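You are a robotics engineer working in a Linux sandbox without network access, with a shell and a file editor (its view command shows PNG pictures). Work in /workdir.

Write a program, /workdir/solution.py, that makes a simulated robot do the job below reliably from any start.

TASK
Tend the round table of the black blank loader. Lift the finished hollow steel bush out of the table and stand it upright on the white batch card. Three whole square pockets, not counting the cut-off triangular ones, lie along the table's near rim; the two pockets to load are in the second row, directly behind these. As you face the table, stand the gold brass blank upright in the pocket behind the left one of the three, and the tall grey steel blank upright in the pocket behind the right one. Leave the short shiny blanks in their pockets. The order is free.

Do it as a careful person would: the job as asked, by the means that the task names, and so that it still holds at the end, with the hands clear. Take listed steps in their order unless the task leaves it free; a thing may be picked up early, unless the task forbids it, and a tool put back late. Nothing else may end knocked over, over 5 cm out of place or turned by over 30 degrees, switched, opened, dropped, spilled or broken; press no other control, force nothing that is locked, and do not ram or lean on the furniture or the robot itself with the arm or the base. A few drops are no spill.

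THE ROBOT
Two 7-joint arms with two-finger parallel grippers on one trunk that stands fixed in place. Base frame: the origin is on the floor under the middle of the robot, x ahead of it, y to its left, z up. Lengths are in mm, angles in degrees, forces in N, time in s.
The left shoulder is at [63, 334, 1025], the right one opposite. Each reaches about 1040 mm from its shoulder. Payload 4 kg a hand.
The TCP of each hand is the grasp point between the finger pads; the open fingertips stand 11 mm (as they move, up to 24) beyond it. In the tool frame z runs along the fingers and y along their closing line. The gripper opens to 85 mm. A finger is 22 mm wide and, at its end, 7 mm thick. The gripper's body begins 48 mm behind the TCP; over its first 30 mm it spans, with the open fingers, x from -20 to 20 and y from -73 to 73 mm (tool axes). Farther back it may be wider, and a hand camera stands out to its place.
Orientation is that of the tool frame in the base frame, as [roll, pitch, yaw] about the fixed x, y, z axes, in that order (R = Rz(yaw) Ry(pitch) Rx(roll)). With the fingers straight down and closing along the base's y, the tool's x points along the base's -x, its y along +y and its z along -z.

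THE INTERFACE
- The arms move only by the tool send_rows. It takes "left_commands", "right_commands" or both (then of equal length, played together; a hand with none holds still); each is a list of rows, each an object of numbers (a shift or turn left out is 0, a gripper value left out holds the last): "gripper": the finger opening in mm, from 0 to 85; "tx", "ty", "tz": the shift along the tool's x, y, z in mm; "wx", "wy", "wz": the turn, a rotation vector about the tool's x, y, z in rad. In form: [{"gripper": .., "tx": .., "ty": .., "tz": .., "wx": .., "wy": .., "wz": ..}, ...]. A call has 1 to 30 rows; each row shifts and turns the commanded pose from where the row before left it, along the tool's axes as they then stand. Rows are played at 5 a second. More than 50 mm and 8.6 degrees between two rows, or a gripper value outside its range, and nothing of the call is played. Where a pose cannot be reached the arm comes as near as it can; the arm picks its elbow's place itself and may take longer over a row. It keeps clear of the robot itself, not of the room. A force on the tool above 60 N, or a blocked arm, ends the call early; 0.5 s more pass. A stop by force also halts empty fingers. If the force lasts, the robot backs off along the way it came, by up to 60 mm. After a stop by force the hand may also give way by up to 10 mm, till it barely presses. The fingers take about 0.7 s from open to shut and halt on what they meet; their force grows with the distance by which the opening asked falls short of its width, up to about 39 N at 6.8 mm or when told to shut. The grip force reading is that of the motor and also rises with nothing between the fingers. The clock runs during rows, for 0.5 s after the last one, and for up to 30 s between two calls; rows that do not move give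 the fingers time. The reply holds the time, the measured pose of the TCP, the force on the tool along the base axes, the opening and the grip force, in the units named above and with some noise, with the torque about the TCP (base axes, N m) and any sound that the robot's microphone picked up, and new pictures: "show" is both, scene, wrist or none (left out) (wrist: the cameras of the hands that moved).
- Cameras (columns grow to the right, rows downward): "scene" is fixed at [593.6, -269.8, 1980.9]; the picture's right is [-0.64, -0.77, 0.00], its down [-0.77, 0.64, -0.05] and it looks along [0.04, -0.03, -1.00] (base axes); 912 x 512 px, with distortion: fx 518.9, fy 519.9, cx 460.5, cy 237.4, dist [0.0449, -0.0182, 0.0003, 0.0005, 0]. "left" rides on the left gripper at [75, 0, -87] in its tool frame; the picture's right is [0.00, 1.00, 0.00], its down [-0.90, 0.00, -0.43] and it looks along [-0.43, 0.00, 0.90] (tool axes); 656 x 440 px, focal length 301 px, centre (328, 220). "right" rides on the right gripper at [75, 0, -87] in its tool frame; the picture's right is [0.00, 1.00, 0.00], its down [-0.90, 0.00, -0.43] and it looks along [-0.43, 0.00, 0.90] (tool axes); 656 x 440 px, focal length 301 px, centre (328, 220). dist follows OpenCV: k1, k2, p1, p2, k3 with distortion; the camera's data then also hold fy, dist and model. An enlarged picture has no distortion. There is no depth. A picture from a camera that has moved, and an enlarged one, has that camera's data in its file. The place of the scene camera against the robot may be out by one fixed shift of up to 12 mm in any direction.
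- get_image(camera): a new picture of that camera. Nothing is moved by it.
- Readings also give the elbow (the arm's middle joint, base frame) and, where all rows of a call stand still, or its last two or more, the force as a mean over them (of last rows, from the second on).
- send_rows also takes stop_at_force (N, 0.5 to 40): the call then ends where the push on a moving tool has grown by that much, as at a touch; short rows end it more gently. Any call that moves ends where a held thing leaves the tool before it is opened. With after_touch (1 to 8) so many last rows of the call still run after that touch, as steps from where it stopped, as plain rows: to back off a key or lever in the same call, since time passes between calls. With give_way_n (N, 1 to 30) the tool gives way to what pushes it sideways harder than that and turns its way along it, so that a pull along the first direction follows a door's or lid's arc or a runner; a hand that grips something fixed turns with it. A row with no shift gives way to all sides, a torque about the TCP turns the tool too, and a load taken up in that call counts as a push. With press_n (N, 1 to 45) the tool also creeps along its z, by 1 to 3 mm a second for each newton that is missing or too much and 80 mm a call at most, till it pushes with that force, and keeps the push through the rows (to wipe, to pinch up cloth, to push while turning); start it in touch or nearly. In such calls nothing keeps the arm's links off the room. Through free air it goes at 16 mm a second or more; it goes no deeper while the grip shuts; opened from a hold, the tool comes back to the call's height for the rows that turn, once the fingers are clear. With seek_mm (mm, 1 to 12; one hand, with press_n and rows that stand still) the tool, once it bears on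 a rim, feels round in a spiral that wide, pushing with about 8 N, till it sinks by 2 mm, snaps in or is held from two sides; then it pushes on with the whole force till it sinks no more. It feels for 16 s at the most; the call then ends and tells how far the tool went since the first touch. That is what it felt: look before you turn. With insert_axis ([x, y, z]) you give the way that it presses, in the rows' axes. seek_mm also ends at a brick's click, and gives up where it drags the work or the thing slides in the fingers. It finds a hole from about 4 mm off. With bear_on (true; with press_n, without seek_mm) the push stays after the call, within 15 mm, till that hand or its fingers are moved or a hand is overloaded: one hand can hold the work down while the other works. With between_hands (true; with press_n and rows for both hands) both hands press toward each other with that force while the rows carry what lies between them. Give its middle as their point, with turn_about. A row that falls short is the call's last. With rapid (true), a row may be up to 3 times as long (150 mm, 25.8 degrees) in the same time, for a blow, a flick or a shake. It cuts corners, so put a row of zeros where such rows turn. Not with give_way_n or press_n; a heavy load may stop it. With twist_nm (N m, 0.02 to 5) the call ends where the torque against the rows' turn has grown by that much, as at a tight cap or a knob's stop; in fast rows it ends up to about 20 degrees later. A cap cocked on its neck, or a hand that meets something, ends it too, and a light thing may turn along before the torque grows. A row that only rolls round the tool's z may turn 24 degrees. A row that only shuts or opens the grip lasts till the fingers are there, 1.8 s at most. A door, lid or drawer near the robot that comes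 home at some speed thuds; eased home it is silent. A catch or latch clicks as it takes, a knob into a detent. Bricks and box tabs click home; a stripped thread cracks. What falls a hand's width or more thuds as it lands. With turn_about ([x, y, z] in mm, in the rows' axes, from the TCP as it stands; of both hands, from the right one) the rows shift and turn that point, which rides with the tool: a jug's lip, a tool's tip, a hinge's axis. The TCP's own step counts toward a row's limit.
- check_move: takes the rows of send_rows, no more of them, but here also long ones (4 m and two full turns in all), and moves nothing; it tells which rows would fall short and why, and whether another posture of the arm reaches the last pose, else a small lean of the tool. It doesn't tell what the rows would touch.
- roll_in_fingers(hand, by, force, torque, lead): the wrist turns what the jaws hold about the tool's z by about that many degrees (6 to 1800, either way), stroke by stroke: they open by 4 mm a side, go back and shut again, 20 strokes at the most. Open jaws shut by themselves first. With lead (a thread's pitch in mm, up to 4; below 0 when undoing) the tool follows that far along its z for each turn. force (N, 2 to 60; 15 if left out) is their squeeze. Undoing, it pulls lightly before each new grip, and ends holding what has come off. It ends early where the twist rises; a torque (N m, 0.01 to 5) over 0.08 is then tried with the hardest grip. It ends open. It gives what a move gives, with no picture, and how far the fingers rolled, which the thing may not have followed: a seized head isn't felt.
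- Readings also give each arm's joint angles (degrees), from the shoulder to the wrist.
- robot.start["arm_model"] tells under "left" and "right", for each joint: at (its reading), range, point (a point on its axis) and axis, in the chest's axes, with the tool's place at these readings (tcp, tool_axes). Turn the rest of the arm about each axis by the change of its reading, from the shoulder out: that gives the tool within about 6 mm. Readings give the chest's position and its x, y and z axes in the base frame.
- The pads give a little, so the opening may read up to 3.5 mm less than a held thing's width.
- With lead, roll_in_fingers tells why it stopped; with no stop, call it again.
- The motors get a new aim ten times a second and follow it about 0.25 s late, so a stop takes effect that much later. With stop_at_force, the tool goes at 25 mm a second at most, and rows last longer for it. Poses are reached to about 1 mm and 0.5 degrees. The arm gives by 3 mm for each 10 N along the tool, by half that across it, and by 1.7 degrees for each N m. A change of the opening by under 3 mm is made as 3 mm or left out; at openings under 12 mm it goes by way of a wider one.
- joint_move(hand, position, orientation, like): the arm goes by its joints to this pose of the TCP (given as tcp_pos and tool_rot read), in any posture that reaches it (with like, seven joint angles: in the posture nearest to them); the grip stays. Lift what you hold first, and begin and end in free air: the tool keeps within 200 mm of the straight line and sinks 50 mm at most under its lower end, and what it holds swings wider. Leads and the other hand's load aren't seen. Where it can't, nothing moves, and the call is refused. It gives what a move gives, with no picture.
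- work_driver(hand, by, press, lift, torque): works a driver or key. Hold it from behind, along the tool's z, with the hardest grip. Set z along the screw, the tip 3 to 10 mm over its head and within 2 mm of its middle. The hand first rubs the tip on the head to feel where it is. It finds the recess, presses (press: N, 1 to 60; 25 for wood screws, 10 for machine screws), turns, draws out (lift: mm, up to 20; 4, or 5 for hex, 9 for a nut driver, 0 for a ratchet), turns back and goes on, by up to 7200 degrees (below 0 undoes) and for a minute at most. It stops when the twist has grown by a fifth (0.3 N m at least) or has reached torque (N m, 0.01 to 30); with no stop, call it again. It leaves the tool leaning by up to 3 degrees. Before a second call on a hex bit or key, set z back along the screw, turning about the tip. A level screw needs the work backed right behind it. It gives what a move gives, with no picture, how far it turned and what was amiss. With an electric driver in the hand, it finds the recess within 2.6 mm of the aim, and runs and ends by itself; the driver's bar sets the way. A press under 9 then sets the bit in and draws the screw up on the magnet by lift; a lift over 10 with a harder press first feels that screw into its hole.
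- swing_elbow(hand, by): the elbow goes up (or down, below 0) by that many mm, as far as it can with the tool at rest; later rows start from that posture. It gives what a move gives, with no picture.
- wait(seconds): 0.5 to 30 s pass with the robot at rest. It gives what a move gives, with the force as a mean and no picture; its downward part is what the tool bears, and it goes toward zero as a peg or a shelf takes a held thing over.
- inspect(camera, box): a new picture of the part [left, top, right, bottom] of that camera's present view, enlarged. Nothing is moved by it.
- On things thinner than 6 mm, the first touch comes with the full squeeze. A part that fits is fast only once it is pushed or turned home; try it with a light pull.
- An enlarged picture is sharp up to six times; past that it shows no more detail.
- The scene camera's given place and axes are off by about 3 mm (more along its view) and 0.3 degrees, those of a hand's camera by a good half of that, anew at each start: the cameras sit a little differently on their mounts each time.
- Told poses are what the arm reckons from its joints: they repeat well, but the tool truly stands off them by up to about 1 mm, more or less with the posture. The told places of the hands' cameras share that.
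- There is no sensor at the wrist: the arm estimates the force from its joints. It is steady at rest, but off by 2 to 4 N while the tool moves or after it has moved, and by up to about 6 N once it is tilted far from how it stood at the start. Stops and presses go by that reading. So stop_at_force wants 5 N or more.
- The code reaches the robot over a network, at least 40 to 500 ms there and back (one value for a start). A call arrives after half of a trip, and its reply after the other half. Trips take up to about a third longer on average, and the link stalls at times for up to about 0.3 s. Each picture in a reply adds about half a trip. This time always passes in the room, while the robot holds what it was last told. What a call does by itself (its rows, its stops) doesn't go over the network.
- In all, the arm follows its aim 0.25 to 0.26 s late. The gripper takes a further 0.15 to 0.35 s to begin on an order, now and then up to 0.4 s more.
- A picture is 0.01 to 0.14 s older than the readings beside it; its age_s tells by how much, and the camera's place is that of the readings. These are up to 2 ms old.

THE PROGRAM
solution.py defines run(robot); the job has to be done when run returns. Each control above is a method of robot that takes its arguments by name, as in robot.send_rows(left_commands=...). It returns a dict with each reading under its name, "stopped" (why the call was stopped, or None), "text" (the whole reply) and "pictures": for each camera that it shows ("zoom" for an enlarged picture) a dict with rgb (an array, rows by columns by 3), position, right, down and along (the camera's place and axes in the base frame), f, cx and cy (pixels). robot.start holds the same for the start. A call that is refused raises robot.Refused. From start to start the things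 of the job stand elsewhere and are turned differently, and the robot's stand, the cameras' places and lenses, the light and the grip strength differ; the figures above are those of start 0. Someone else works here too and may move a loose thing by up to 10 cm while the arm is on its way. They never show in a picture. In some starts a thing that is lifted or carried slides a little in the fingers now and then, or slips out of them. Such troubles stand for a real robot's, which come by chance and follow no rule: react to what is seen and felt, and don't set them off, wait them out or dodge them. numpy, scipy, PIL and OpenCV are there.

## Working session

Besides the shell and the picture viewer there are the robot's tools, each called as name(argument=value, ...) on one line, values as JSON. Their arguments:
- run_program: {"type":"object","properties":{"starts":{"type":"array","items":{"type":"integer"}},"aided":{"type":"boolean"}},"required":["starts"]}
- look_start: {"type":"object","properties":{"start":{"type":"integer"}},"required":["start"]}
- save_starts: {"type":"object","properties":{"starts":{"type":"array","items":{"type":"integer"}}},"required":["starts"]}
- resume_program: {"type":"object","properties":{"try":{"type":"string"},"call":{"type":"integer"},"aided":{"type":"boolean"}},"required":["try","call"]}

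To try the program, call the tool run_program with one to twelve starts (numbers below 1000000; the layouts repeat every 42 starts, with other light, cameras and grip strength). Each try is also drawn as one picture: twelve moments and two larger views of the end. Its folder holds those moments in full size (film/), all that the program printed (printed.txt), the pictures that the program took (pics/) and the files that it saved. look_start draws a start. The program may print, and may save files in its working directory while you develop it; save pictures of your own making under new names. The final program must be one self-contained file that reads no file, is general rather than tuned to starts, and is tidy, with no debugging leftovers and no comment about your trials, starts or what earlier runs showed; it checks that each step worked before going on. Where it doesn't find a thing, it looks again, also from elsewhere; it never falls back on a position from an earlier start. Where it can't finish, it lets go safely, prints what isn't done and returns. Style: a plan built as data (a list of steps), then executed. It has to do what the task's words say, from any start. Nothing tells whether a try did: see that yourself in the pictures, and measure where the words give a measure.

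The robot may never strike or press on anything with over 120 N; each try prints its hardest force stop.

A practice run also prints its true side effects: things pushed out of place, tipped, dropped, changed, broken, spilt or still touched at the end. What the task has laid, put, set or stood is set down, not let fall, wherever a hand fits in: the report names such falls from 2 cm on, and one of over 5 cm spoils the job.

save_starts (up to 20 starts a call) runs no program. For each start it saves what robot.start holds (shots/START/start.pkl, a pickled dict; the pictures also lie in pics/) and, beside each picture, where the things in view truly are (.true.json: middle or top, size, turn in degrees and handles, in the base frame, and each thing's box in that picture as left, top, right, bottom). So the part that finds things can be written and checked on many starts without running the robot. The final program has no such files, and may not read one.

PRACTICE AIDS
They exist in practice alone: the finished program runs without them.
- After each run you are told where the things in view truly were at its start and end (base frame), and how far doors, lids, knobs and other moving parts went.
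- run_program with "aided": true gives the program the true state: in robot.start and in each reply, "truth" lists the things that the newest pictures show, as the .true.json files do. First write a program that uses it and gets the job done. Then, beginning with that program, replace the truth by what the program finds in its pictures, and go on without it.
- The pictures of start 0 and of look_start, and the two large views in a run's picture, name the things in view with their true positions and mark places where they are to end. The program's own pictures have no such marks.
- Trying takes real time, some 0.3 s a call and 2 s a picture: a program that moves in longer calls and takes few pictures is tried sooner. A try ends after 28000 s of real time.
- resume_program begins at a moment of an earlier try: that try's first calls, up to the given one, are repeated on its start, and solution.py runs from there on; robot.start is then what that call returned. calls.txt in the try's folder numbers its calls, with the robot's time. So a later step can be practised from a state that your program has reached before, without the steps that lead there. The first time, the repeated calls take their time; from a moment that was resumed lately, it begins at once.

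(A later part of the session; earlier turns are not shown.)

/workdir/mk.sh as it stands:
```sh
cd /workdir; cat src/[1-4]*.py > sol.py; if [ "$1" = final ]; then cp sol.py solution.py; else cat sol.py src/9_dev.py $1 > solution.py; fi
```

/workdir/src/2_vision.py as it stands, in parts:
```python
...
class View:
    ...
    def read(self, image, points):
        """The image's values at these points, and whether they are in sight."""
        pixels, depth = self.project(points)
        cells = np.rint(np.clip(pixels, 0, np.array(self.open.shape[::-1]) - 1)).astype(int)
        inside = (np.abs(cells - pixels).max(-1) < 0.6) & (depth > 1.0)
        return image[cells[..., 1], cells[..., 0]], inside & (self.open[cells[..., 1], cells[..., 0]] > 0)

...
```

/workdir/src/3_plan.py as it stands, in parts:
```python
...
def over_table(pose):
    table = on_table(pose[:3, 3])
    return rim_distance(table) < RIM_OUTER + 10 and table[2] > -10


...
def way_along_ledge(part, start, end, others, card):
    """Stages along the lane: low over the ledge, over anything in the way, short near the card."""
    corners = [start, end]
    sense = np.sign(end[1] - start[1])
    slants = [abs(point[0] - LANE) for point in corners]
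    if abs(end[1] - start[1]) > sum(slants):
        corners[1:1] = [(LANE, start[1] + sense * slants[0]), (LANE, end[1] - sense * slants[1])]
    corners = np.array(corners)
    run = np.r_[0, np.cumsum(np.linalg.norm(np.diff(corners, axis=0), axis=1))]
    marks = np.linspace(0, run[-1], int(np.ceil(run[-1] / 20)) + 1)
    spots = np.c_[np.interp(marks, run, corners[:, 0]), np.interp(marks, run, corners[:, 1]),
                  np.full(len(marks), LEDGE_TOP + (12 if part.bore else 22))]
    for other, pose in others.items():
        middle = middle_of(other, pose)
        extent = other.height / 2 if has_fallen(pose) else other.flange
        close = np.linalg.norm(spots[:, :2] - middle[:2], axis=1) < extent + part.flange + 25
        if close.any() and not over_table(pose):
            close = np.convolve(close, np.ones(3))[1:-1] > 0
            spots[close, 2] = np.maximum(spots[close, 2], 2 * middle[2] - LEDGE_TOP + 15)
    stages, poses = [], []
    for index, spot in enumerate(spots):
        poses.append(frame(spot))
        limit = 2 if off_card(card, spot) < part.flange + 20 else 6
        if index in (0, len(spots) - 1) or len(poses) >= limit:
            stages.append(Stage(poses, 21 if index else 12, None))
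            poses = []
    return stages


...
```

```bash
cd /workdir && cat src/4_job.py src/9_dev.py
```

```text
# ---------------------------------------------------------------- the robot

class Trouble(Exception):
    """An attempt went wrong; looking again and trying anew may help."""


def tool_pose(position, heading, lean):
    """Fingers down, then leaned forward toward the heading, with the camera on top."""
    return frame(position, turn("z", heading) @ turn("y", -lean) @ np.diag([1.0, -1.0, -1.0]))


HOMES = {"left": (tool_pose((380, 480, 1200), -15, 45), (30, -15, 60, 100, -15, 60, 60)),
         "right": (tool_pose((430, -340, 1200), 0, 50), (-40, 10, -60, 115, 50, 30, -50))}


class Arm:
    """One arm with its camera. Its poses are in the frame that from_base leads to."""

    def __init__(self, robot, side):
        self.robot, self.side = robot, side
        self.from_base = np.eye(4)
        self.note(robot.start)

    def note(self, reply):
        self.measured = frame(reply[f"{self.side}_tcp_pos"], turn("xyz", reply[f"{self.side}_tool_rot"]))
        self.aim = self.measured
        self.gap = reply[f"{self.side}_finger_gap"]

    @property
    def pose(self):
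        return self.from_base @ self.measured

    @property
    def shoulder(self):
        return apply(self.from_base, SHOULDERS[self.side])

    def is_at(self, pose, distance=4.0):
        return len(between(self.pose, pose, distance, 3.0)) == 1

    def send(self, rows, **options):
        reply = self.robot.send_rows(**{f"{self.side}_commands": rows}, **options)
        self.note(reply)
        return reply["stopped"]

    def move(self, corners, pace, touch=None):
        """Go straight from corner to corner at pace mm a row; tell why it stopped, if it did."""
        poses = [self.aim]
        for corner in corners:
            poses += between(poses[-1], inverse(self.from_base) @ corner, pace, 7.0)
        for first in range(0, len(poses) - 1, 30):
            batch = poses[first:first + 31]
            steps = [inverse(a) @ b for a, b in zip(batch, batch[1:])]
            rows = [dict(zip(("tx", "ty", "tz", "wx", "wy", "wz"),
                             np.r_[step[:3, 3], Rotation.from_matrix(step[:3, :3]).as_rotvec()].tolist()))
                    for step in steps]
            stopped = self.send(rows, **({"stop_at_force": touch} if touch else {}))
            if stopped:
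                return stopped
            if not self.is_at(self.from_base @ batch[-1], 6.0):
                return "the arm fell short"
            # Rows go on from the commanded pose, which the measured one only scatters round.
            self.aim = blend(batch[-1], self.measured, 0.35)
        return None

    def grip(self, gap):
        if gap == 0 or abs(gap - self.gap) > 3:
            self.robot_aim = self.aim
            self.send([{"gripper": float(gap)}])
            self.aim = self.robot_aim

    def go_home(self):
        """From free air near home, take the posture with the elbow outward and the wrist mid-range."""
        pose, posture = HOMES[self.side]
        angles = Rotation.from_matrix(pose[:3, :3]).as_euler("xyz", degrees=True)
        self.note(self.robot.joint_move(hand=self.side, position=pose[:3, 3].tolist(),
                                        orientation=angles.tolist(), like=list(posture)))

    def picture(self):
        return self.robot.get_image(camera=self.side)["pictures"][self.side]

    def view(self, picture=None, hidden=()):
        """What the camera sees past the hand."""
        boxes = [apply(self.pose, lattice(*spans)) for *spans, _ in hand_boxes(self.gap)[:7]]
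        return View(picture or self.picture(), self.from_base, boxes + list(hidden))


# ---------------------------------------------------------------- the job

Step = namedtuple("Step", "part place")
POCKETS = {"left pocket": PITCH, "right pocket": -PITCH}

# The bush has to make room for the brass blank, and on the card it would stand in that blank's way.
PLAN = [
    Step(STEEL, "right pocket"),
    Step(BUSH, "ledge"),
    Step(BRASS, "left pocket"),
    Step(BUSH, "card"),
]

# Places to look from: hand, position, heading and lean.
LOOKOUTS = [
    ("right", (-200, 0, 160), 0, 42),
    ("left", (-270, 620, 170), -10, 42),
    ("right", (-300, 250, 130), 25, 48),
    ("right", (-230, -280, 160), 0, 40),
    ("left", (-190, 740, 120), 0, 45),
    ("left", (-300, 480, 90), -35, 48),
    ("right", (-290, 0, 70), 30, 45),
]
SEEN = 0.58             # least score of a part that counts as found
SEEN_HELD = 0.4
SEEN_CARD = 0.5
SEEN_LOADER = 0.4
ATTEMPTS = 10


class Job:
    def __init__(self, robot):
        self.robot = robot
        self.arms = {side: Arm(robot, side) for side in ("right", "left")}
        self.parts = {}
        self.card = None
        self.holding = None

    # ----- looking

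    def find_loader(self):
        for arm in reversed(self.arms.values()):
            home = HOMES[arm.side][0]
            arm.move([frame(home[:3, 3] - (40, 0, 0), arm.pose[:3, :3])], 40)
            arm.grip(85)
            arm.go_home()
        arm = self.arms["right"]
        for shift in ((0, 0, 0), (0, -150, 40), (0, 120, 40), (60, 0, 0)):
            if any(shift):
                arm.move([frame(shift) @ HOMES["right"][0]], 40)
            score, place = find_loader(arm.view())
            if score > SEEN_LOADER:
                break
        else:
            raise Trouble("the round table was not found")
        self.use_loader_frame(place)
        self.travel(arm, tool_pose(*LOOKOUTS[0][1:]))
        score, place = find_loader(View(arm.picture(), np.eye(4)), place)
        if score > SEEN_LOADER * 0.6:
            self.use_loader_frame(place)

    def use_loader_frame(self, place):
        for arm in self.arms.values():
            arm.from_base = inverse(frame((place[0], place[1], POCKET_HEIGHT), turn("z", place[2])))

    def survey(self, wanted):
        """Look from one place after another until the card and the wanted parts are found."""
        for side, *lookout in LOOKOUTS:
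            if self.card is not None and all(part in self.parts for part in wanted):
                return
            arm = self.take_turn(side)
            self.travel(arm, tool_pose(*lookout))
            arm.grip(85)
            view = arm.view()
            self.note_card(view)
            ahead = view.position + view.axes[:, 2] * (view.position[2] + 50) / -view.axes[2, 2]
            for part in wanted:
                if part not in self.parts:
                    self.note_part(view, part, ahead, 330)

    def note_part(self, view, part, near, reach):
        score, pose = find_part(view, part, UPRIGHT, near, reach)
        if score < SEEN and part in self.dropped:
            score, pose = find_part(view, part, FALLEN, near, reach)
        if score >= SEEN:
            self.parts[part] = pose
        return score >= SEEN

    def note_card(self, view):
        score, pose = find_card(view)
        if score >= SEEN_CARD:
            self.card = pose
        return score >= SEEN_CARD

    def look_again(self, view, part):
        """Update where a part is; tell how far that is from where it was thought to be."""
        before = middle_of(part, self.parts[part])
        if any(self.note_part(view, part, before, reach) for reach in (15, 130)):
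            return np.linalg.norm(middle_of(part, self.parts[part]) - before)
        del self.parts[part]
        raise Trouble(f"the {part.name} is not where it was")

    def others(self, part):
        return {other: pose for other, pose in self.parts.items() if other != part}

    # ----- moving with an empty hand

    def travel(self, arm, pose):
        for _ in range(3):
            if arm.is_at(pose) or not arm.move(free_way(arm.pose, pose, arm.gap, self.parts), 35):
                return
        raise Trouble(f"the {arm.side} arm did not get where it was sent")

    def park(self, arm):
        home = arm.from_base @ HOMES[arm.side][0]
        if not arm.is_at(home):
            arm.move(free_way(arm.pose, home, arm.gap, self.parts), 35)
            if arm.pose[0, 3] < LEDGE_FRONT and arm.pose[2, 3] > 150:
                arm.go_home()

    def take_turn(self, side):
        """Only one arm works at a time; the other waits at home."""
        for arm in self.arms.values():
            if arm.side != side:
                self.park(arm)
        return self.arms[side]

    # ----- where parts go

    def free_spots(self, part, near):
        """Places on the lane that are clear of the card and of other parts, the nearest first."""
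        spots = [np.array([LANE, y, LEDGE_TOP]) for y in np.arange(-300.0, LEDGE_LEFT - 70, 25)]
        spots = [spot for spot in spots if off_card(self.card, spot) > part.flange + 12
                 and abs(spot[1] - POSTS[0][1]) > 70
                 and all(np.linalg.norm(spot - middle_of(*other)) > 95 for other in self.others(part).items())]
        return [frame(spot) for spot in sorted(spots, key=lambda spot: abs(spot[1] - near))]

    def goals(self, step):
        if step.place in POCKETS:
            return [table_pose(0, POCKETS[step.place], 0)]
        if step.place == "card":
            return [frame(self.card[:3, 3] - (shift, 0, 0)) for shift in (3, 11)]
        return self.free_spots(step.part, -PITCH / 2)[:3]

    def holds(self, step):
        pose = self.parts.get(step.part)
        if pose is None or has_fallen(pose):
            return False
        if step.place in POCKETS:
            return in_pocket(pose) and np.abs(on_table(pose[:3, 3])[:2] - (0, POCKETS[step.place])).max() < POCKET_HALF
        if step.place == "card":
            return self.card is not None and off_card(self.card, pose[:3, 3]) < -step.part.flange
        return not over_table(pose) and pose[1, 3] < 0

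    def choose(self, step):
        """The arm and transfer for a step; failing that, one that brings the part to a better place."""
        part, start = step.part, self.parts[step.part]

        def plan(side, source, goal):
            return plan_transfer(part, source, goal, self.arms[side].shoulder, side, self.others(part), self.card)

        if not has_fallen(start):
            for side, goal in product(self.arms, self.goals(step)):
                transfer = plan(side, start, goal)
                if transfer:
                    return side, transfer
        for spot in self.free_spots(part, start[1, 3] - (0 if has_fallen(start) else 100))[:12:2]:
            for side in self.arms:
                transfer = plan(side, start, spot)
                if transfer:
                    return side, transfer
        raise Trouble(f"no hand has a clear way with the {part.name}")

    # ----- handling

    def approach(self, step):
        """Bring open fingers round the part. It is looked at all the way, since it may be moved."""
        part = step.part
        for _ in range(6):
            side, transfer = self.choose(step)
            arm = self.take_turn(side)
            planned = middle_of(part, self.parts[part])
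            grasp = transfer.stages[0].poses[0] @ inverse(transfer.held)
            stand_off = backed_off(grasp, STAND_OFF)
            self.travel(arm, stand_off)
            arm.grip(opening(part))
            for back, pace, touch in ((42, 13, None), (0, 5, 12), (None, None, None)):
                try:
                    self.look_again(arm.view(), part)
                    shift = middle_of(part, self.parts[part]) - planned
                    if np.linalg.norm(shift) > 7:
                        break
                    if back is None:
                        return arm, transfer
                    stopped = arm.move([frame(shift) @ backed_off(grasp, back)], pace, touch)
                    if stopped:
                        raise Trouble(f"on the way to the {part.name}: {stopped}")
                except Trouble:
                    arm.move([stand_off], 13)
                    raise
            arm.move([stand_off], 13)
        raise Trouble(f"the {part.name} does not stay in place")

    def close_on(self, arm, part, transfer):
        arm.grip(0)
        if abs(arm.gap - 2 * part.radius) > 4:
            self.release(arm, part)
            raise Trouble(f"the fingers did not close on the {part.name}")
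        view = View(arm.picture(), inverse(arm.measured))
        held = transfer.held

        def score(shifts):
            middles = apply(held, np.c_[shifts, np.full(len(shifts), part.height / 2)])
            return part_score(view, part, middles, np.tile(held[:3, 2], (len(shifts), 1)))

        shifts = lattice(np.arange(-8, 8.1, 0.5), np.arange(-4, 4.1, 0.5))
        _, (ahead, aside) = climb(score, shifts[np.argmax(score(shifts))], (0.25, 0.25))
        # The fingers centre the part, so any offset seen along the closing line is the camera's own.
        self.holding = Hold(arm, part, held @ frame((ahead, 0, 0)), frame(held[:3, 1] * aside))
        del self.parts[part]

    def check_hold(self, picture):
        """Update how the part sits in the fingers; tell whether it has shifted."""
        arm, part, held, camera_error = self.holding
        if arm.gap < 2 * part.radius - 6:
            self.lose()
        score, seen = find_held(View(picture, inverse(arm.measured)), part, camera_error @ held)
        now = inverse(camera_error) @ seen
        if score < SEEN_HELD or len(between(held, now, 2.5, 3.0)) == 1:
            return False
        self.holding = self.holding._replace(held=now)
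        return True

    def lose(self):
        arm, part = self.holding[:2]
        self.holding = None
        self.dropped.add(part)
        arm.move([frame((0, 0, 90)) @ arm.pose], 15)
        arm.grip(85)
        self.note_part(arm.view(), part, arm.pose[:3, 3] - (0, 0, 130), 150)
        raise Trouble(f"the {part.name} slipped out of the fingers")

    def carry(self, step, transfer):
        """Follow the stages; plan anew when the part shifts in the fingers or the card is moved."""
        arm, part = self.holding[:2]
        _, *stages, last = transfer.stages
        goal, to_card = last.poses[0], step.place == "card" and off_card(self.card, last.poses[0][:3, 3]) < 0
        for _ in range(80):
            if not stages:
                return goal
            stage = stages.pop(0)
            stopped = arm.move([pose @ inverse(self.holding.held) for pose in stage.poses], stage.pace, stage.touch)
            picture = arm.picture()
            shifted = self.check_hold(picture)
            here = arm.pose @ self.holding.held
            goals = [goal] if stopped or shifted else []
            if to_card and np.linalg.norm((here - goal)[:2, 3]) < 150:
                card = self.card
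                self.note_card(arm.view(picture, [apply(here, lattice(*[(-part.flange, part.flange)] * 2, (0, part.height)))]))
                if off_card(self.card, goal[:3, 3]) > -part.flange - 5:
                    goals = self.goals(step)
            if not goals:
                continue
            spots = self.free_spots(part, here[1, 3])[:4]
            unsure = len(between(transfer.held, self.holding.held, 12, 6)) > 1 and not over_table(here)
            replanned = self.replan(spots + goals if unsure and over_table(goal) else goals + spots)
            _, *stages, last = replanned.stages
            goal = last.poses[0]
            to_card = to_card and off_card(self.card, goal[:3, 3]) < 0
        raise Trouble(f"the {part.name} did not get to its place")

    def replan(self, goals):
        arm, part, held, _ = self.holding
        here = arm.pose @ held
        start = standing(here[:3, 3], here[:3, 2])
        for goal in goals:
            goal = standing(goal[:3, 3], goal[:3, 2])
            transfer = choose_spins(part, held, start, way(part, start, goal, self.parts, self.card), goal,
                                    arm.shoulder, arm.side, self.parts, arm.pose)
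            if transfer:
                return transfer
        raise Trouble(f"there is no clear way on with the {part.name}")

    def set_down(self, goal):
        """Lower the part until it bears on its place."""
        arm, part = self.holding[:2]
        depth = 4.0
        for _ in range(8):
            touched = arm.move([goal @ frame((0, 0, -depth)) @ inverse(self.holding.held)], 3, 7)
            self.check_hold(arm.picture())
            offset = inverse(goal) @ arm.pose @ self.holding.held
            if angle_between(offset[:3, 2], UP) > 5 or np.linalg.norm(offset[:2, 3]) > 6:
                arm.move([goal @ frame((0, 0, max(offset[2, 3], 0) + 6)) @ inverse(self.holding.held)], 3)
            elif touched and offset[2, 3] < 6:
                return
            elif not touched:
                depth += 4
        raise Trouble(f"the {part.name} did not come to rest")

    def release(self, arm, part):
        arm.grip(opening(part))
        self.holding = None
        arm.move([backed_off(arm.pose, STAND_OFF)], 12)

    def let_go(self):
        """Put down whatever is held, as gently as may be."""
        if self.holding is None:
            return
        arm, part, held, _ = self.holding
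        for _ in range(2):
            arm.move([frame((0, 0, LEDGE_TOP - arm.pose[2, 3])) @ arm.pose], 4, 8)
        self.dropped.add(part)
        self.release(arm, part)

    def attempt(self, step):
        self.survey([step.part])
        if step.part not in self.parts or self.card is None:
            raise Trouble(f"the {step.part.name if self.card is not None else 'card'} was not found")
        if self.holds(step):
            return
        arm, transfer = self.approach(step)
        self.close_on(arm, step.part, transfer)
        goal = self.carry(step, transfer)
        self.set_down(goal)
        self.release(arm, step.part)
        self.parts[step.part] = goal
        view = arm.view()
        self.note_card(view)
        self.look_again(view, step.part)

    def do(self, step):
        for _ in range(ATTEMPTS):
            try:
                self.attempt(step)
            except (Trouble, self.robot.Refused) as trouble:
                print(f"{step.part.name} to the {step.place}: {trouble}")
                self.let_go()
                if "not found" in str(trouble):
                    return
            if self.holds(step):
                return


Hold = namedtuple("Hold", "arm part held camera_error")


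def run(robot):
    job = Job(robot)
    job.dropped = set()
    job.find_loader()
    job.survey([STEEL, BRASS, BUSH])
    for step in PLAN:
        job.do(step)
    job.take_turn("left")
    for step in PLAN:
        if step.place != "ledge" and not job.holds(step):
            print(f"Not done: the {step.part.name} is not in the {step.place}.")


# ======== development logger
import pickle as _pk, time as _tm, traceback as _tb
_f=open('log.txt','w'); _S={'t':0,'truth':{},'n':0,'O':None,'job':None}
np.set_printoptions(suppress=True,precision=1,linewidth=200)
def _log(*a): _f.write('%6.1f '%_S['t']+' '.join(str(x) for x in a)+'\n'); _f.flush()
_print=print
def print(*a): _log('PRINT',*a); _print(str(a[0])[:70])
_N={'steel blank':'steel blank','brass blank':'brass blank','bush':'turned bush'}
class _Rob:
    def __init__(s,r):
        s.r=r; s.start=r.start; s.Refused=r.Refused; s.k=0; s.upd(r.start)
    def upd(s,rep):
        _S['t']=rep.get('time',_S['t'])
        for x in rep.get('truth') or []:
            o=_S['truth'].get(x['name']); j=_S['job']
            if x['name']=='first loading pocket': _S['O']=np.array(x['top'])-[0,92,0]
            if o and 'centre' in x and 'short' not in x['name'] and np.linalg.norm(np.subtract(o['centre'],x['centre']))>3.5 and not(j and j.holding and _N[j.holding[1].name]==x['name']):
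                _log('MOVED',x['name'],o['centre']-_S['O'],x['centre']-_S['O'],x['tilt'],x['yaw'])
            _S['truth'][x['name']]=x
    def __getattr__(s,n):
        def f(**k):
            s.k+=1; rep=getattr(s.r,n)(**k); s.upd(rep); j=_S['job']
            for c in (rep.get('pictures') or {}).values():
                a=j.arms.get(k.get('camera'))
                d=dict(c); d['rgb']=cv2.imencode('.png',c['rgb'])[1]; d['truth']=dict(_S['truth']); d['O']=_S['O']
                if a: d.update(tool=a.measured,gap=a.gap,side=a.side,from_base=a.from_base,hold=j.holding and (j.holding[1].name,j.holding[2],j.holding[3]))
                _pk.dump(d,open('q%03d.pkl'%_S['n'],'wb')); _S['n']+=1
            if n in('send_rows','joint_move','swing_elbow'):
                h=k.get('hand') or ('left' if 'left_commands' in k else 'right'); a=j.arms[h]
                T=frame(rep[h+'_tcp_pos'],turn('xyz',rep[h+'_tool_rot'])); P=a.from_base@T; z=P[:3,2]; ex=''
                if j.holding and _N[j.holding[1].name] in _S['truth']:
                    x=_S['truth'][_N[j.holding[1].name]]; H=T@j.holding[2]
                    ex='HELDERR %s tilt %d/%.0f'%(apply(inverse(H),x['centre'])-[0,0,j.holding[1].height/2],x['tilt'],angle_between(H[:3,2],UP))
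                _log('#%d'%s.k,h[0],n[:4],len(k.get(h+'_commands',[])),P[:3,3],'az %.0f ln %.0f'%(np.degrees(np.arctan2(z[1],z[0])),angle_between(z,-UP)),'g',rep[h+'_finger_gap'],'F',np.array(rep[h+'_wrist_force']),'q',np.round(rep[h+'_joint angles']).astype(int),ex,('STOP '+rep['stopped'][25:65]) if rep['stopped'] else '',rep.get('heard',''))
            return rep
        return f
def _wrap(name,fmt):
    g=globals()[name]
    def w(*a,**k):
        t=_tm.process_time(); r=g(*a,**k); _log('   ',name,'pic',_S['n']-1,fmt(r,*a),'(%.1fs)'%(_tm.process_time()-t)); return r
    globals()[name]=w
def _err(name,p):
    x=_S['truth'].get(name)
    return '' if x is None else 'err %s'%(apply(inverse(_S['job'].arms['right'].from_base),p)-x['centre'])
_wrap('find_part',lambda r,v,p,*a:'%s %.2f '%(p.name,r[0])+('' if r[1] is None else '%s ax %s %s'%(middle_of(p,r[1]),r[1][:3,2],_err(_N[p.name],middle_of(p,r[1])))))
_wrap('find_card',lambda r,*a:'%.2f '%r[0]+('' if r[1] is None else '%s %s'%(r[1][:2,3],_err('batch card',r[1][:3,3]))))
_wrap('find_loader',lambda r,*a:'%.2f %s %s'%(r[0],r[1],_S['O']))
_wrap('find_held',lambda r,v,p,h,*a:'%.2f d %s ang %.1f'%(r[0],apply(inverse(h),middle_of(p,r[1]))-[0,0,p.height/2],angle_between(h[:3,2],r[1][:3,2])))
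_wrap('plan_transfer',lambda r,p,s,g,sh,side,*a:'%s %s->%s '%(side,s[:3,3],g[:3,3])+('None' if r is None else 'cost %.1f lean %.0f tcp %s'%(r.cost,angle_between(r.held[:3,2],-UP),inverse(r.held)[:3,3])))
_init=Job.__init__
def _i(s,r): _S['job']=s; _init(s,r)
Job.__init__=_i
_run=run
def run(robot):
    try: _run(_Rob(robot))
    except Exception: _log('CRASH',_tb.format_exc()); raise
    if _S['O'] is not None:
        for n in ('steel blank','brass blank'): _log('END',n,on_table(_S['truth'][n]['centre']-_S['O']),_S['truth'][n]['tilt'])
        _log('END bush',np.subtract(_S['truth']['turned bush']['centre'],_S['truth']['batch card']['centre']),_S['truth']['turned bush']['tilt'])
```

```bash
cd /workdir && cat u.py sh.py t1.py t2.py; ls runs runs/005_start0 shots/0 shots/0/pics
```

```text
import numpy as np, cv2, pickle, json
from PIL import Image
def proj(c,P):
    P=np.asarray(P,float); d=P-np.asarray(c['position'])
    z=d@np.asarray(c['along']); x=d@np.asarray(c['right'])/z; y=d@np.asarray(c['down'])/z
    if c.get('dist') is not None:
        k1,k2,p1,p2,k3=c['dist']; r2=x*x+y*y; g=1+k1*r2+k2*r2*r2+k3*r2**3
        x,y=x*g+2*p1*x*y+p2*(r2+2*x*x), y*g+p1*(r2+2*y*y)+2*p2*x*y
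    return np.stack([c['cx']+c['f']*x,c['cy']+c.get('fy',c['f'])*y],-1)
def ray(c,uv):
    uv=np.asarray(uv,float)
    x=(uv[...,0]-c['cx'])/c['f']; y=(uv[...,1]-c['cy'])/c.get('fy',c['f'])
    if c.get('dist') is not None:
        q=cv2.undistortPoints(np.stack([x,y],-1).reshape(-1,1,2),np.eye(3),np.asarray(c['dist'],float)).reshape(uv.shape); x,y=q[...,0],q[...,1]
    d=x[...,None]*np.asarray(c['right'])+y[...,None]*np.asarray(c['down'])+np.asarray(c['along'])
    return d/np.linalg.norm(d,axis=-1,keepdims=True)
def hit(c,uv,p0,n=(0,0,1)):
    d=ray(c,uv); o=np.asarray(c['position']); n=np.asarray(n,float)
    return o+d*(((np.asarray(p0)-o)@n)/(d@n))[...,None]
def tri(obs):
    A=np.zeros((3,3));b=np.zeros(3)
    for c,uv in obs:
        d=ray(c,uv);M=np.eye(3)-np.outer(d,d);A+=M;b+=M@c['position']
    return np.linalg.solve(A,b)
def ortho(c,o,ex,ey,W,H):
    j,i=np.meshgrid(np.arange(W),np.arange(H))
    P=np.asarray(o)+j[...,None]*np.asarray(ex)+i[...,None]*np.asarray(ey)
    m=proj(c,P).astype(np.float32)
    return cv2.remap(c['rgb'],m[...,0],m[...,1],cv2.INTER_CUBIC)
def start(s):
    st=pickle.load(open(f'shots/{s}/start.pkl','rb'))
    t={}
    for cam in('scene','left','right'):
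        t.update({x['name']:x for x in json.load(open(f'shots/{s}/pics/000_{cam}.true.json'))['things']})
    return st,t
def gam(im,g=0.6): return (255*(im/255.)**g).astype(np.uint8)
def save(p,im): Image.fromarray(im).save(p)
def grid(ims,n):
    h=max(i.shape[0] for i in ims);w=max(i.shape[1] for i in ims)
    o=np.zeros((h*((len(ims)+n-1)//n),w*n,3),np.uint8)
    for k,i in enumerate(ims):
        if i.ndim==2: i=np.dstack([i]*3)
        o[h*(k//n):h*(k//n)+i.shape[0],w*(k%n):w*(k%n)+i.shape[1]]=i
    return o
from u import *
import sys,glob
d=sys.argv[1]; fs=sorted(glob.glob(d+'/p*.pkl'))
if len(sys.argv)>2: fs=[fs[int(i)] for i in sys.argv[2].split(',')]
ims=[]
for f in fs:
    im=pickle.load(open(f,'rb'))['rgb']; im=gam(im,.75)
    if im.shape[1]!=656: im=cv2.resize(im,(656,int(656*im.shape[0]/im.shape[1])))[:440]
    im=np.ascontiguousarray(im); cv2.putText(im,f.split('/')[-1][:-4],(5,20),0,.6,(255,255,0),2); ims.append(im)
save('v/a.png',grid(ims,3))
from u import *
import sol as S, glob, time
for s in (0,2,3,4,5,6,7,8,9,10,11,12):
    L=lambda k:pickle.load(open(f'runs/005_start{s}/p{k:02d}.pkl','rb'))
    st,t=start(s); O=np.array(t['first loading pocket']['top']); O[1]-=92
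    t0=time.time(); a,p=S.find_loader(S.View(L(0),np.eye(4))); t1=time.time()-t0
    b,q=S.find_loader(S.View(L(2),np.eye(4)),p)
    print(s,'loader %.2f %.2f'%(a,b),np.round(p-[*O[:2],0],1),np.round(q-[*O[:2],0],1),'%.1fs'%t1)
    F=S.frame(-O); o=''
    for k,parts,near in((1,(S.STEEL,S.BRASS,S.BUSH),(-150,600,-60)),(0,(S.STEEL,S.BUSH),(-100,0,0)),(2,(S.STEEL,S.BUSH),(-100,0,0))):
        c=L(k); v=S.View(c,F); tr={x['name']:x for x in c['truth']}; tr={**t,**tr}
        for P in parts:
            sc,pose,rest=S.find_part(v,P,S.UPRIGHT,np.array(near,float),320)
            e=None if pose is None else np.round(S.apply(pose,(0,0,P.height/2))+O-tr[P.name if P.bore==0 else 'turned bush']['centre'])[:2]
            o+=f' {k}{P.name[:2]} {sc:.2f} {e if e is None or abs(e).max()<15 else "-"}'
        if k==1:
            sc,pose=S.find_card(v); o+=f' card {sc:.2f} {np.round(pose[:3,3]+O-tr["batch card"]["centre"])[:2]}'
    print('  ',o)
from sol import *
import time
np.set_printoptions(suppress=True,precision=0,linewidth=200)
def show(p,s,g,O,side,oth,card):
    t=time.time(); r=plan_transfer(p,s,g,np.array(SHOULDERS[side])-O,side,oth,card); print(p.name,side,'%.1fs'%(time.time()-t),r and (r.cost,angle_between(r.held[:3,2],-UP),inverse(r.held)[:3,3]))
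    if r: print('  ',' | '.join('%s %.0f'%(st.poses[-1][:3,3],np.degrees(np.arctan2(st.poses[-1][1,0],st.poses[-1][0,0]))) for st in r.stages))
O=np.array([757,-360,916.]); card=frame((-188,356,-94),turn('z',90)); br={BRASS:frame((-193,668,-96))}
show(STEEL,frame((-187,610,-96)),table_pose(0,-92,0),O,'right',{**br,BUSH:table_pose(-13,95,0)},card)
st={STEEL:table_pose(0,-92,0)}
show(BUSH,table_pose(-13,95,0),frame((-203,-50,-96)),O,'right',{**br,**st},card)
show(BRASS,frame((-189,790,-96)),table_pose(0,92,0),O,'right',{BUSH:frame((-203,-50,-96)),**st},card)
show(BRASS,frame((-189,790,-96)),frame((-203,690,-96)),O,'left',{BUSH:frame((-203,-50,-96)),**st},card)
show(BUSH,frame((-203,-50,-96)),frame((-191,356,-94)),O,'right',st,card)
runs:
003_start1
004_start1
005_start0
005_start10
005_start11
005_start12
005_start2
005_start3
005_start4
005_start5
005_start6
005_start7
005_start8
005_start9

runs/005_start0:
calls.txt
film
film.png
p00.pkl
p01.pkl
p02.pkl
p03.pkl
p04.pkl
p05.pkl
p06.pkl
p07.pkl
p08.pkl
p09.pkl
p10.pkl
p11.pkl
p12.pkl
p13.pkl
p14.pkl
p15.pkl
p16.pkl
p17.pkl
pics
printed.txt
solution.py

shots/0:
pics
start.pkl

shots/0/pics:
000_left.json
000_left.png
000_left.true.json
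000_right.json
000_right.png
000_right.true.json
000_scene.json
000_scene.png
000_scene.true.json
```

View /workdir/start0/pics/000_scene.png

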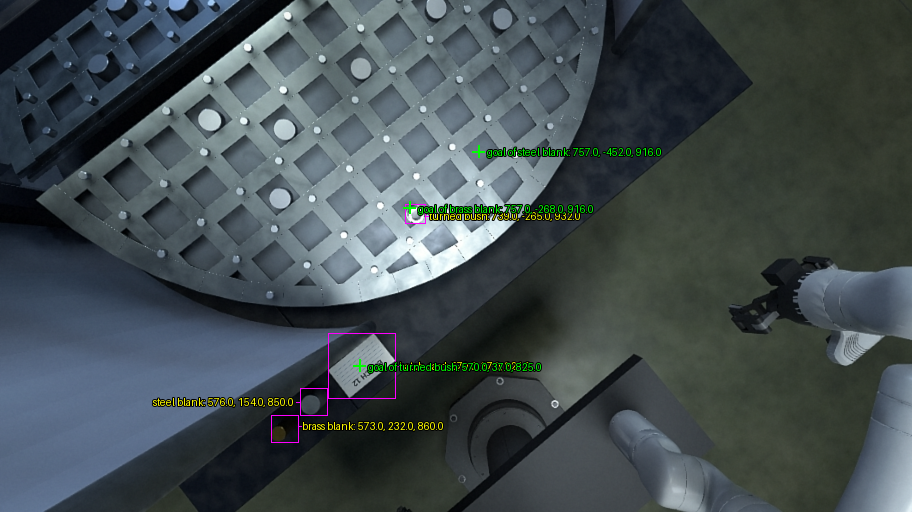

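```bash
cd /workdir && python - <<'E'
s=open('src/3_plan.py').read()
old=s[s.index("        close = np.linalg.norm(spots[:, :2] - middle[:2], axis=1) < extent"):s.index("        if close.any() and not over_table(pose):")]
new='''        distance = np.linalg.norm(spots[:, :2] - middle[:2], axis=1)
        close = distance < min(extent + part.flange + 20, distance[0] - 2, distance[-1] - 2)
'''
s=s.replace(old,new)
open('src/3_plan.py','w').write(s)
E
sh mk.sh; python t2.py; cat runs/005_start0/printed.txt | tail -5; tail -20 runs/005_start0/calls.txt
```

```text
steel blank right 0.7s (np.float64(8.472303878354609), np.float64(45.00000000000001), array([-6.,  0., 46.]))
   [-187.  610.  -96.] 55 | [-187.  610.  -74.] 55 | [-203.  499.  -74.] 30 | [-203.  459.  -74.] 30 | [-203.  420.  -74.] 25 | [-203.  380.  -74.] 15 | [-203.  341.  -74.] 10 | [-203.  302.  -74.] 10 | [-203.  262.  -74.] 5 | [-203.  144.  -74.] -20 | [-203.   26.  -74.] -25 | [-203.  -92.  -74.] -30 | [-138.  -92.    5.] -31 | [-85. -92.   4.] -31 | [-46. -92.  15.] -31 | [ -7. -92.  25.] -31 | [  0. -92.   0.] -31
bush right 0.3s (np.float64(8.103615896499486), np.float64(45.00000000000001), array([-6.,  0., 46.]))
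   [-13.  95.  -3.] -16 | [-1. 92.  3.] -16 | [-7. 92. 25.] -16 | [-70.  92.   8.] -16 | [-134.   92.   -9.] -21 | [-203.   92.  -71.] -25 | [-203.   92.  -84.] -25 | [-203.  -14.  -84.] -35 | [-203.  -50.  -84.] -35 | [-203.  -50.  -96.] -35
brass blank right 0.4s (np.float64(10.081082544065422), np.float64(54.99999999999999), array([-6.,  0., 44.]))
   [-189.  790.  -96.] 55 | [-189.  790.  -74.] 55 | [-203.  678.  -74.] 45 | [-203.  561.  -74.] 35 | [-203.  444.  -74.] 30 | [-203.  405.  -74.] 25 | [-203.  366.  -74.] 15 | [-203.  327.  -74.] 10 | [-203.  287.  -74.] 0 | [-203.  170.  -74.] -20 | [-203.   92.  -74.] -25 | [-138.   92.    5.] -26 | [-85.  92.   4.] -21 | [-46.  92.  15.] -16 | [-7. 92. 25.] -16 | [ 0. 92.  0.] -16
brass blank left 0.2s (np.float64(4.371280201531632), np.float64(45.00000000000001), array([-6.,  0., 38.]))
   [-189.  790.  -96.] 40 | [-189.  790.  -74.] 40 | [-203.  690.  -74.] 40 | [-203.  690.  -96.] 40
bush right 0.3s (np.float64(7.267557928992476), np.float64(45.00000000000001), array([-6.,  0., 33.]))
   [-203.  -50.  -96.] -35 | [-203.  -50.  -84.] -35 | [-203.   67.  -84.] -30 | [-203.  185.  -84.] -15 | [-203.  263.  -84.] 5 | [-203.  302.  -84.] 5 | [-203.  341.  -84.] 5 | [-191.  356.  -84.] 5 | [-191.  356.  -94.] 5
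## fell (array([-651.,  185., -856.]), 90, 30.0)
wait 101.0 None [551.8, -159.2, 997.8] [179.5, -60.0, 35.2] [0.7, -0.9, -1.6] [0.21, 0.07, 0.26] 0.0 30.5 [-48.3, 41.2, -76.4, 133.1, -25.4, -27.3, 62.8] [233.9, -539.9, 1345.0]
## fell (array([-650.,  188., -859.]), 90, 31.0)
go [ 509.  -188.7 1077.9] 102.5 None [509.0, -189.1, 1077.9] [179.1, -59.8, 35.1] [-0.4, -1.6, -3.1] [0.45, -0.22, 0.25] 85.2 0.0 [-77.4, 27.1, -97.3, 131.5, -28.7, -5.9, 58.7] [88.0, -513.9, 1402.1]
## changed brass blank [-207.  215.  -72.] [-647.  192. -861.] 90 pic 15
46 75.6 s get_image
47 78.2 s send_rows
48 80.6 s send_rows
49 82.8 s send_rows
50 82.9 s get_image
51 84.0 s send_rows
52 85.4 s send_rows
53 87.3 s send_rows
54 91.1 s send_rows
55 91.2 s get_image
56 94.0 s send_rows
57 96.2 s send_rows
58 97.7 s send_rows
59 98.8 s wait
60 99.9 s wait
61 101.0 s wait
62 102.5 s send_rows
63 102.6 s get_image
64 102.7 s get_image
65 102.9 s get_image
```

run_program(starts=[1], aided=true)

```text
start 1: the program ran to its end; ended at 660 s after 393 calls; force stops 0; side effects: brass blank on the floor; card was pushed out of place; picture: runs/006_start1/film.png
truly, at the start (base frame, mm): turned bush middle [739.0, -265.0, 932.0], turned 0.0 degrees; batch card middle [570.0, 55.0, 821.0], turned 90.0 degrees; steel blank middle [590.0, 197.0, 850.0], turned 26.0 degrees; second loading pocket top [757.0, -452.0, 916.0], turned -180.0 degrees; brass blank middle [571.0, 322.0, 860.0], turned 77.0 degrees; first loading pocket top [757.0, -268.0, 916.0], turned -180.0 degrees
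truly, at the end (base frame, mm): turned bush middle [577.0, 125.0, 842.0], turned 26.0 degrees; batch card middle [585.0, 123.0, 821.0], turned 38.0 degrees; steel blank middle [748.0, -449.0, 945.0], turned -18.0 degrees; second loading pocket top [757.0, -452.0, 916.0], turned -180.0 degrees; brass blank middle [179.0, -63.0, 15.0], turned 1.0 degrees; first loading pocket top [757.0, -268.0, 916.0], turned -180.0 degrees
brass blank to the left pocket: the brass blank is not where it was
brass blank to the left pocket: the brass blank is not where it was
brass blank to the left pocket: the brass blank is not where it was
brass blank to the left pocket: the brass blank is not where it was
brass blank to the left pocket: the brass blank is not where it was
brass blank to the left pocket: the brass blank is not where it was
brass blank to the left pocket: the brass blank is not where it was
brass blank to the left pocket: the brass blank is not where it was
brass blank to the left pocket: the brass blank is not where it was
brass blank to the left pocket: the brass blank is not where it was
Not done: the brass blank is not in the left pocket.
```

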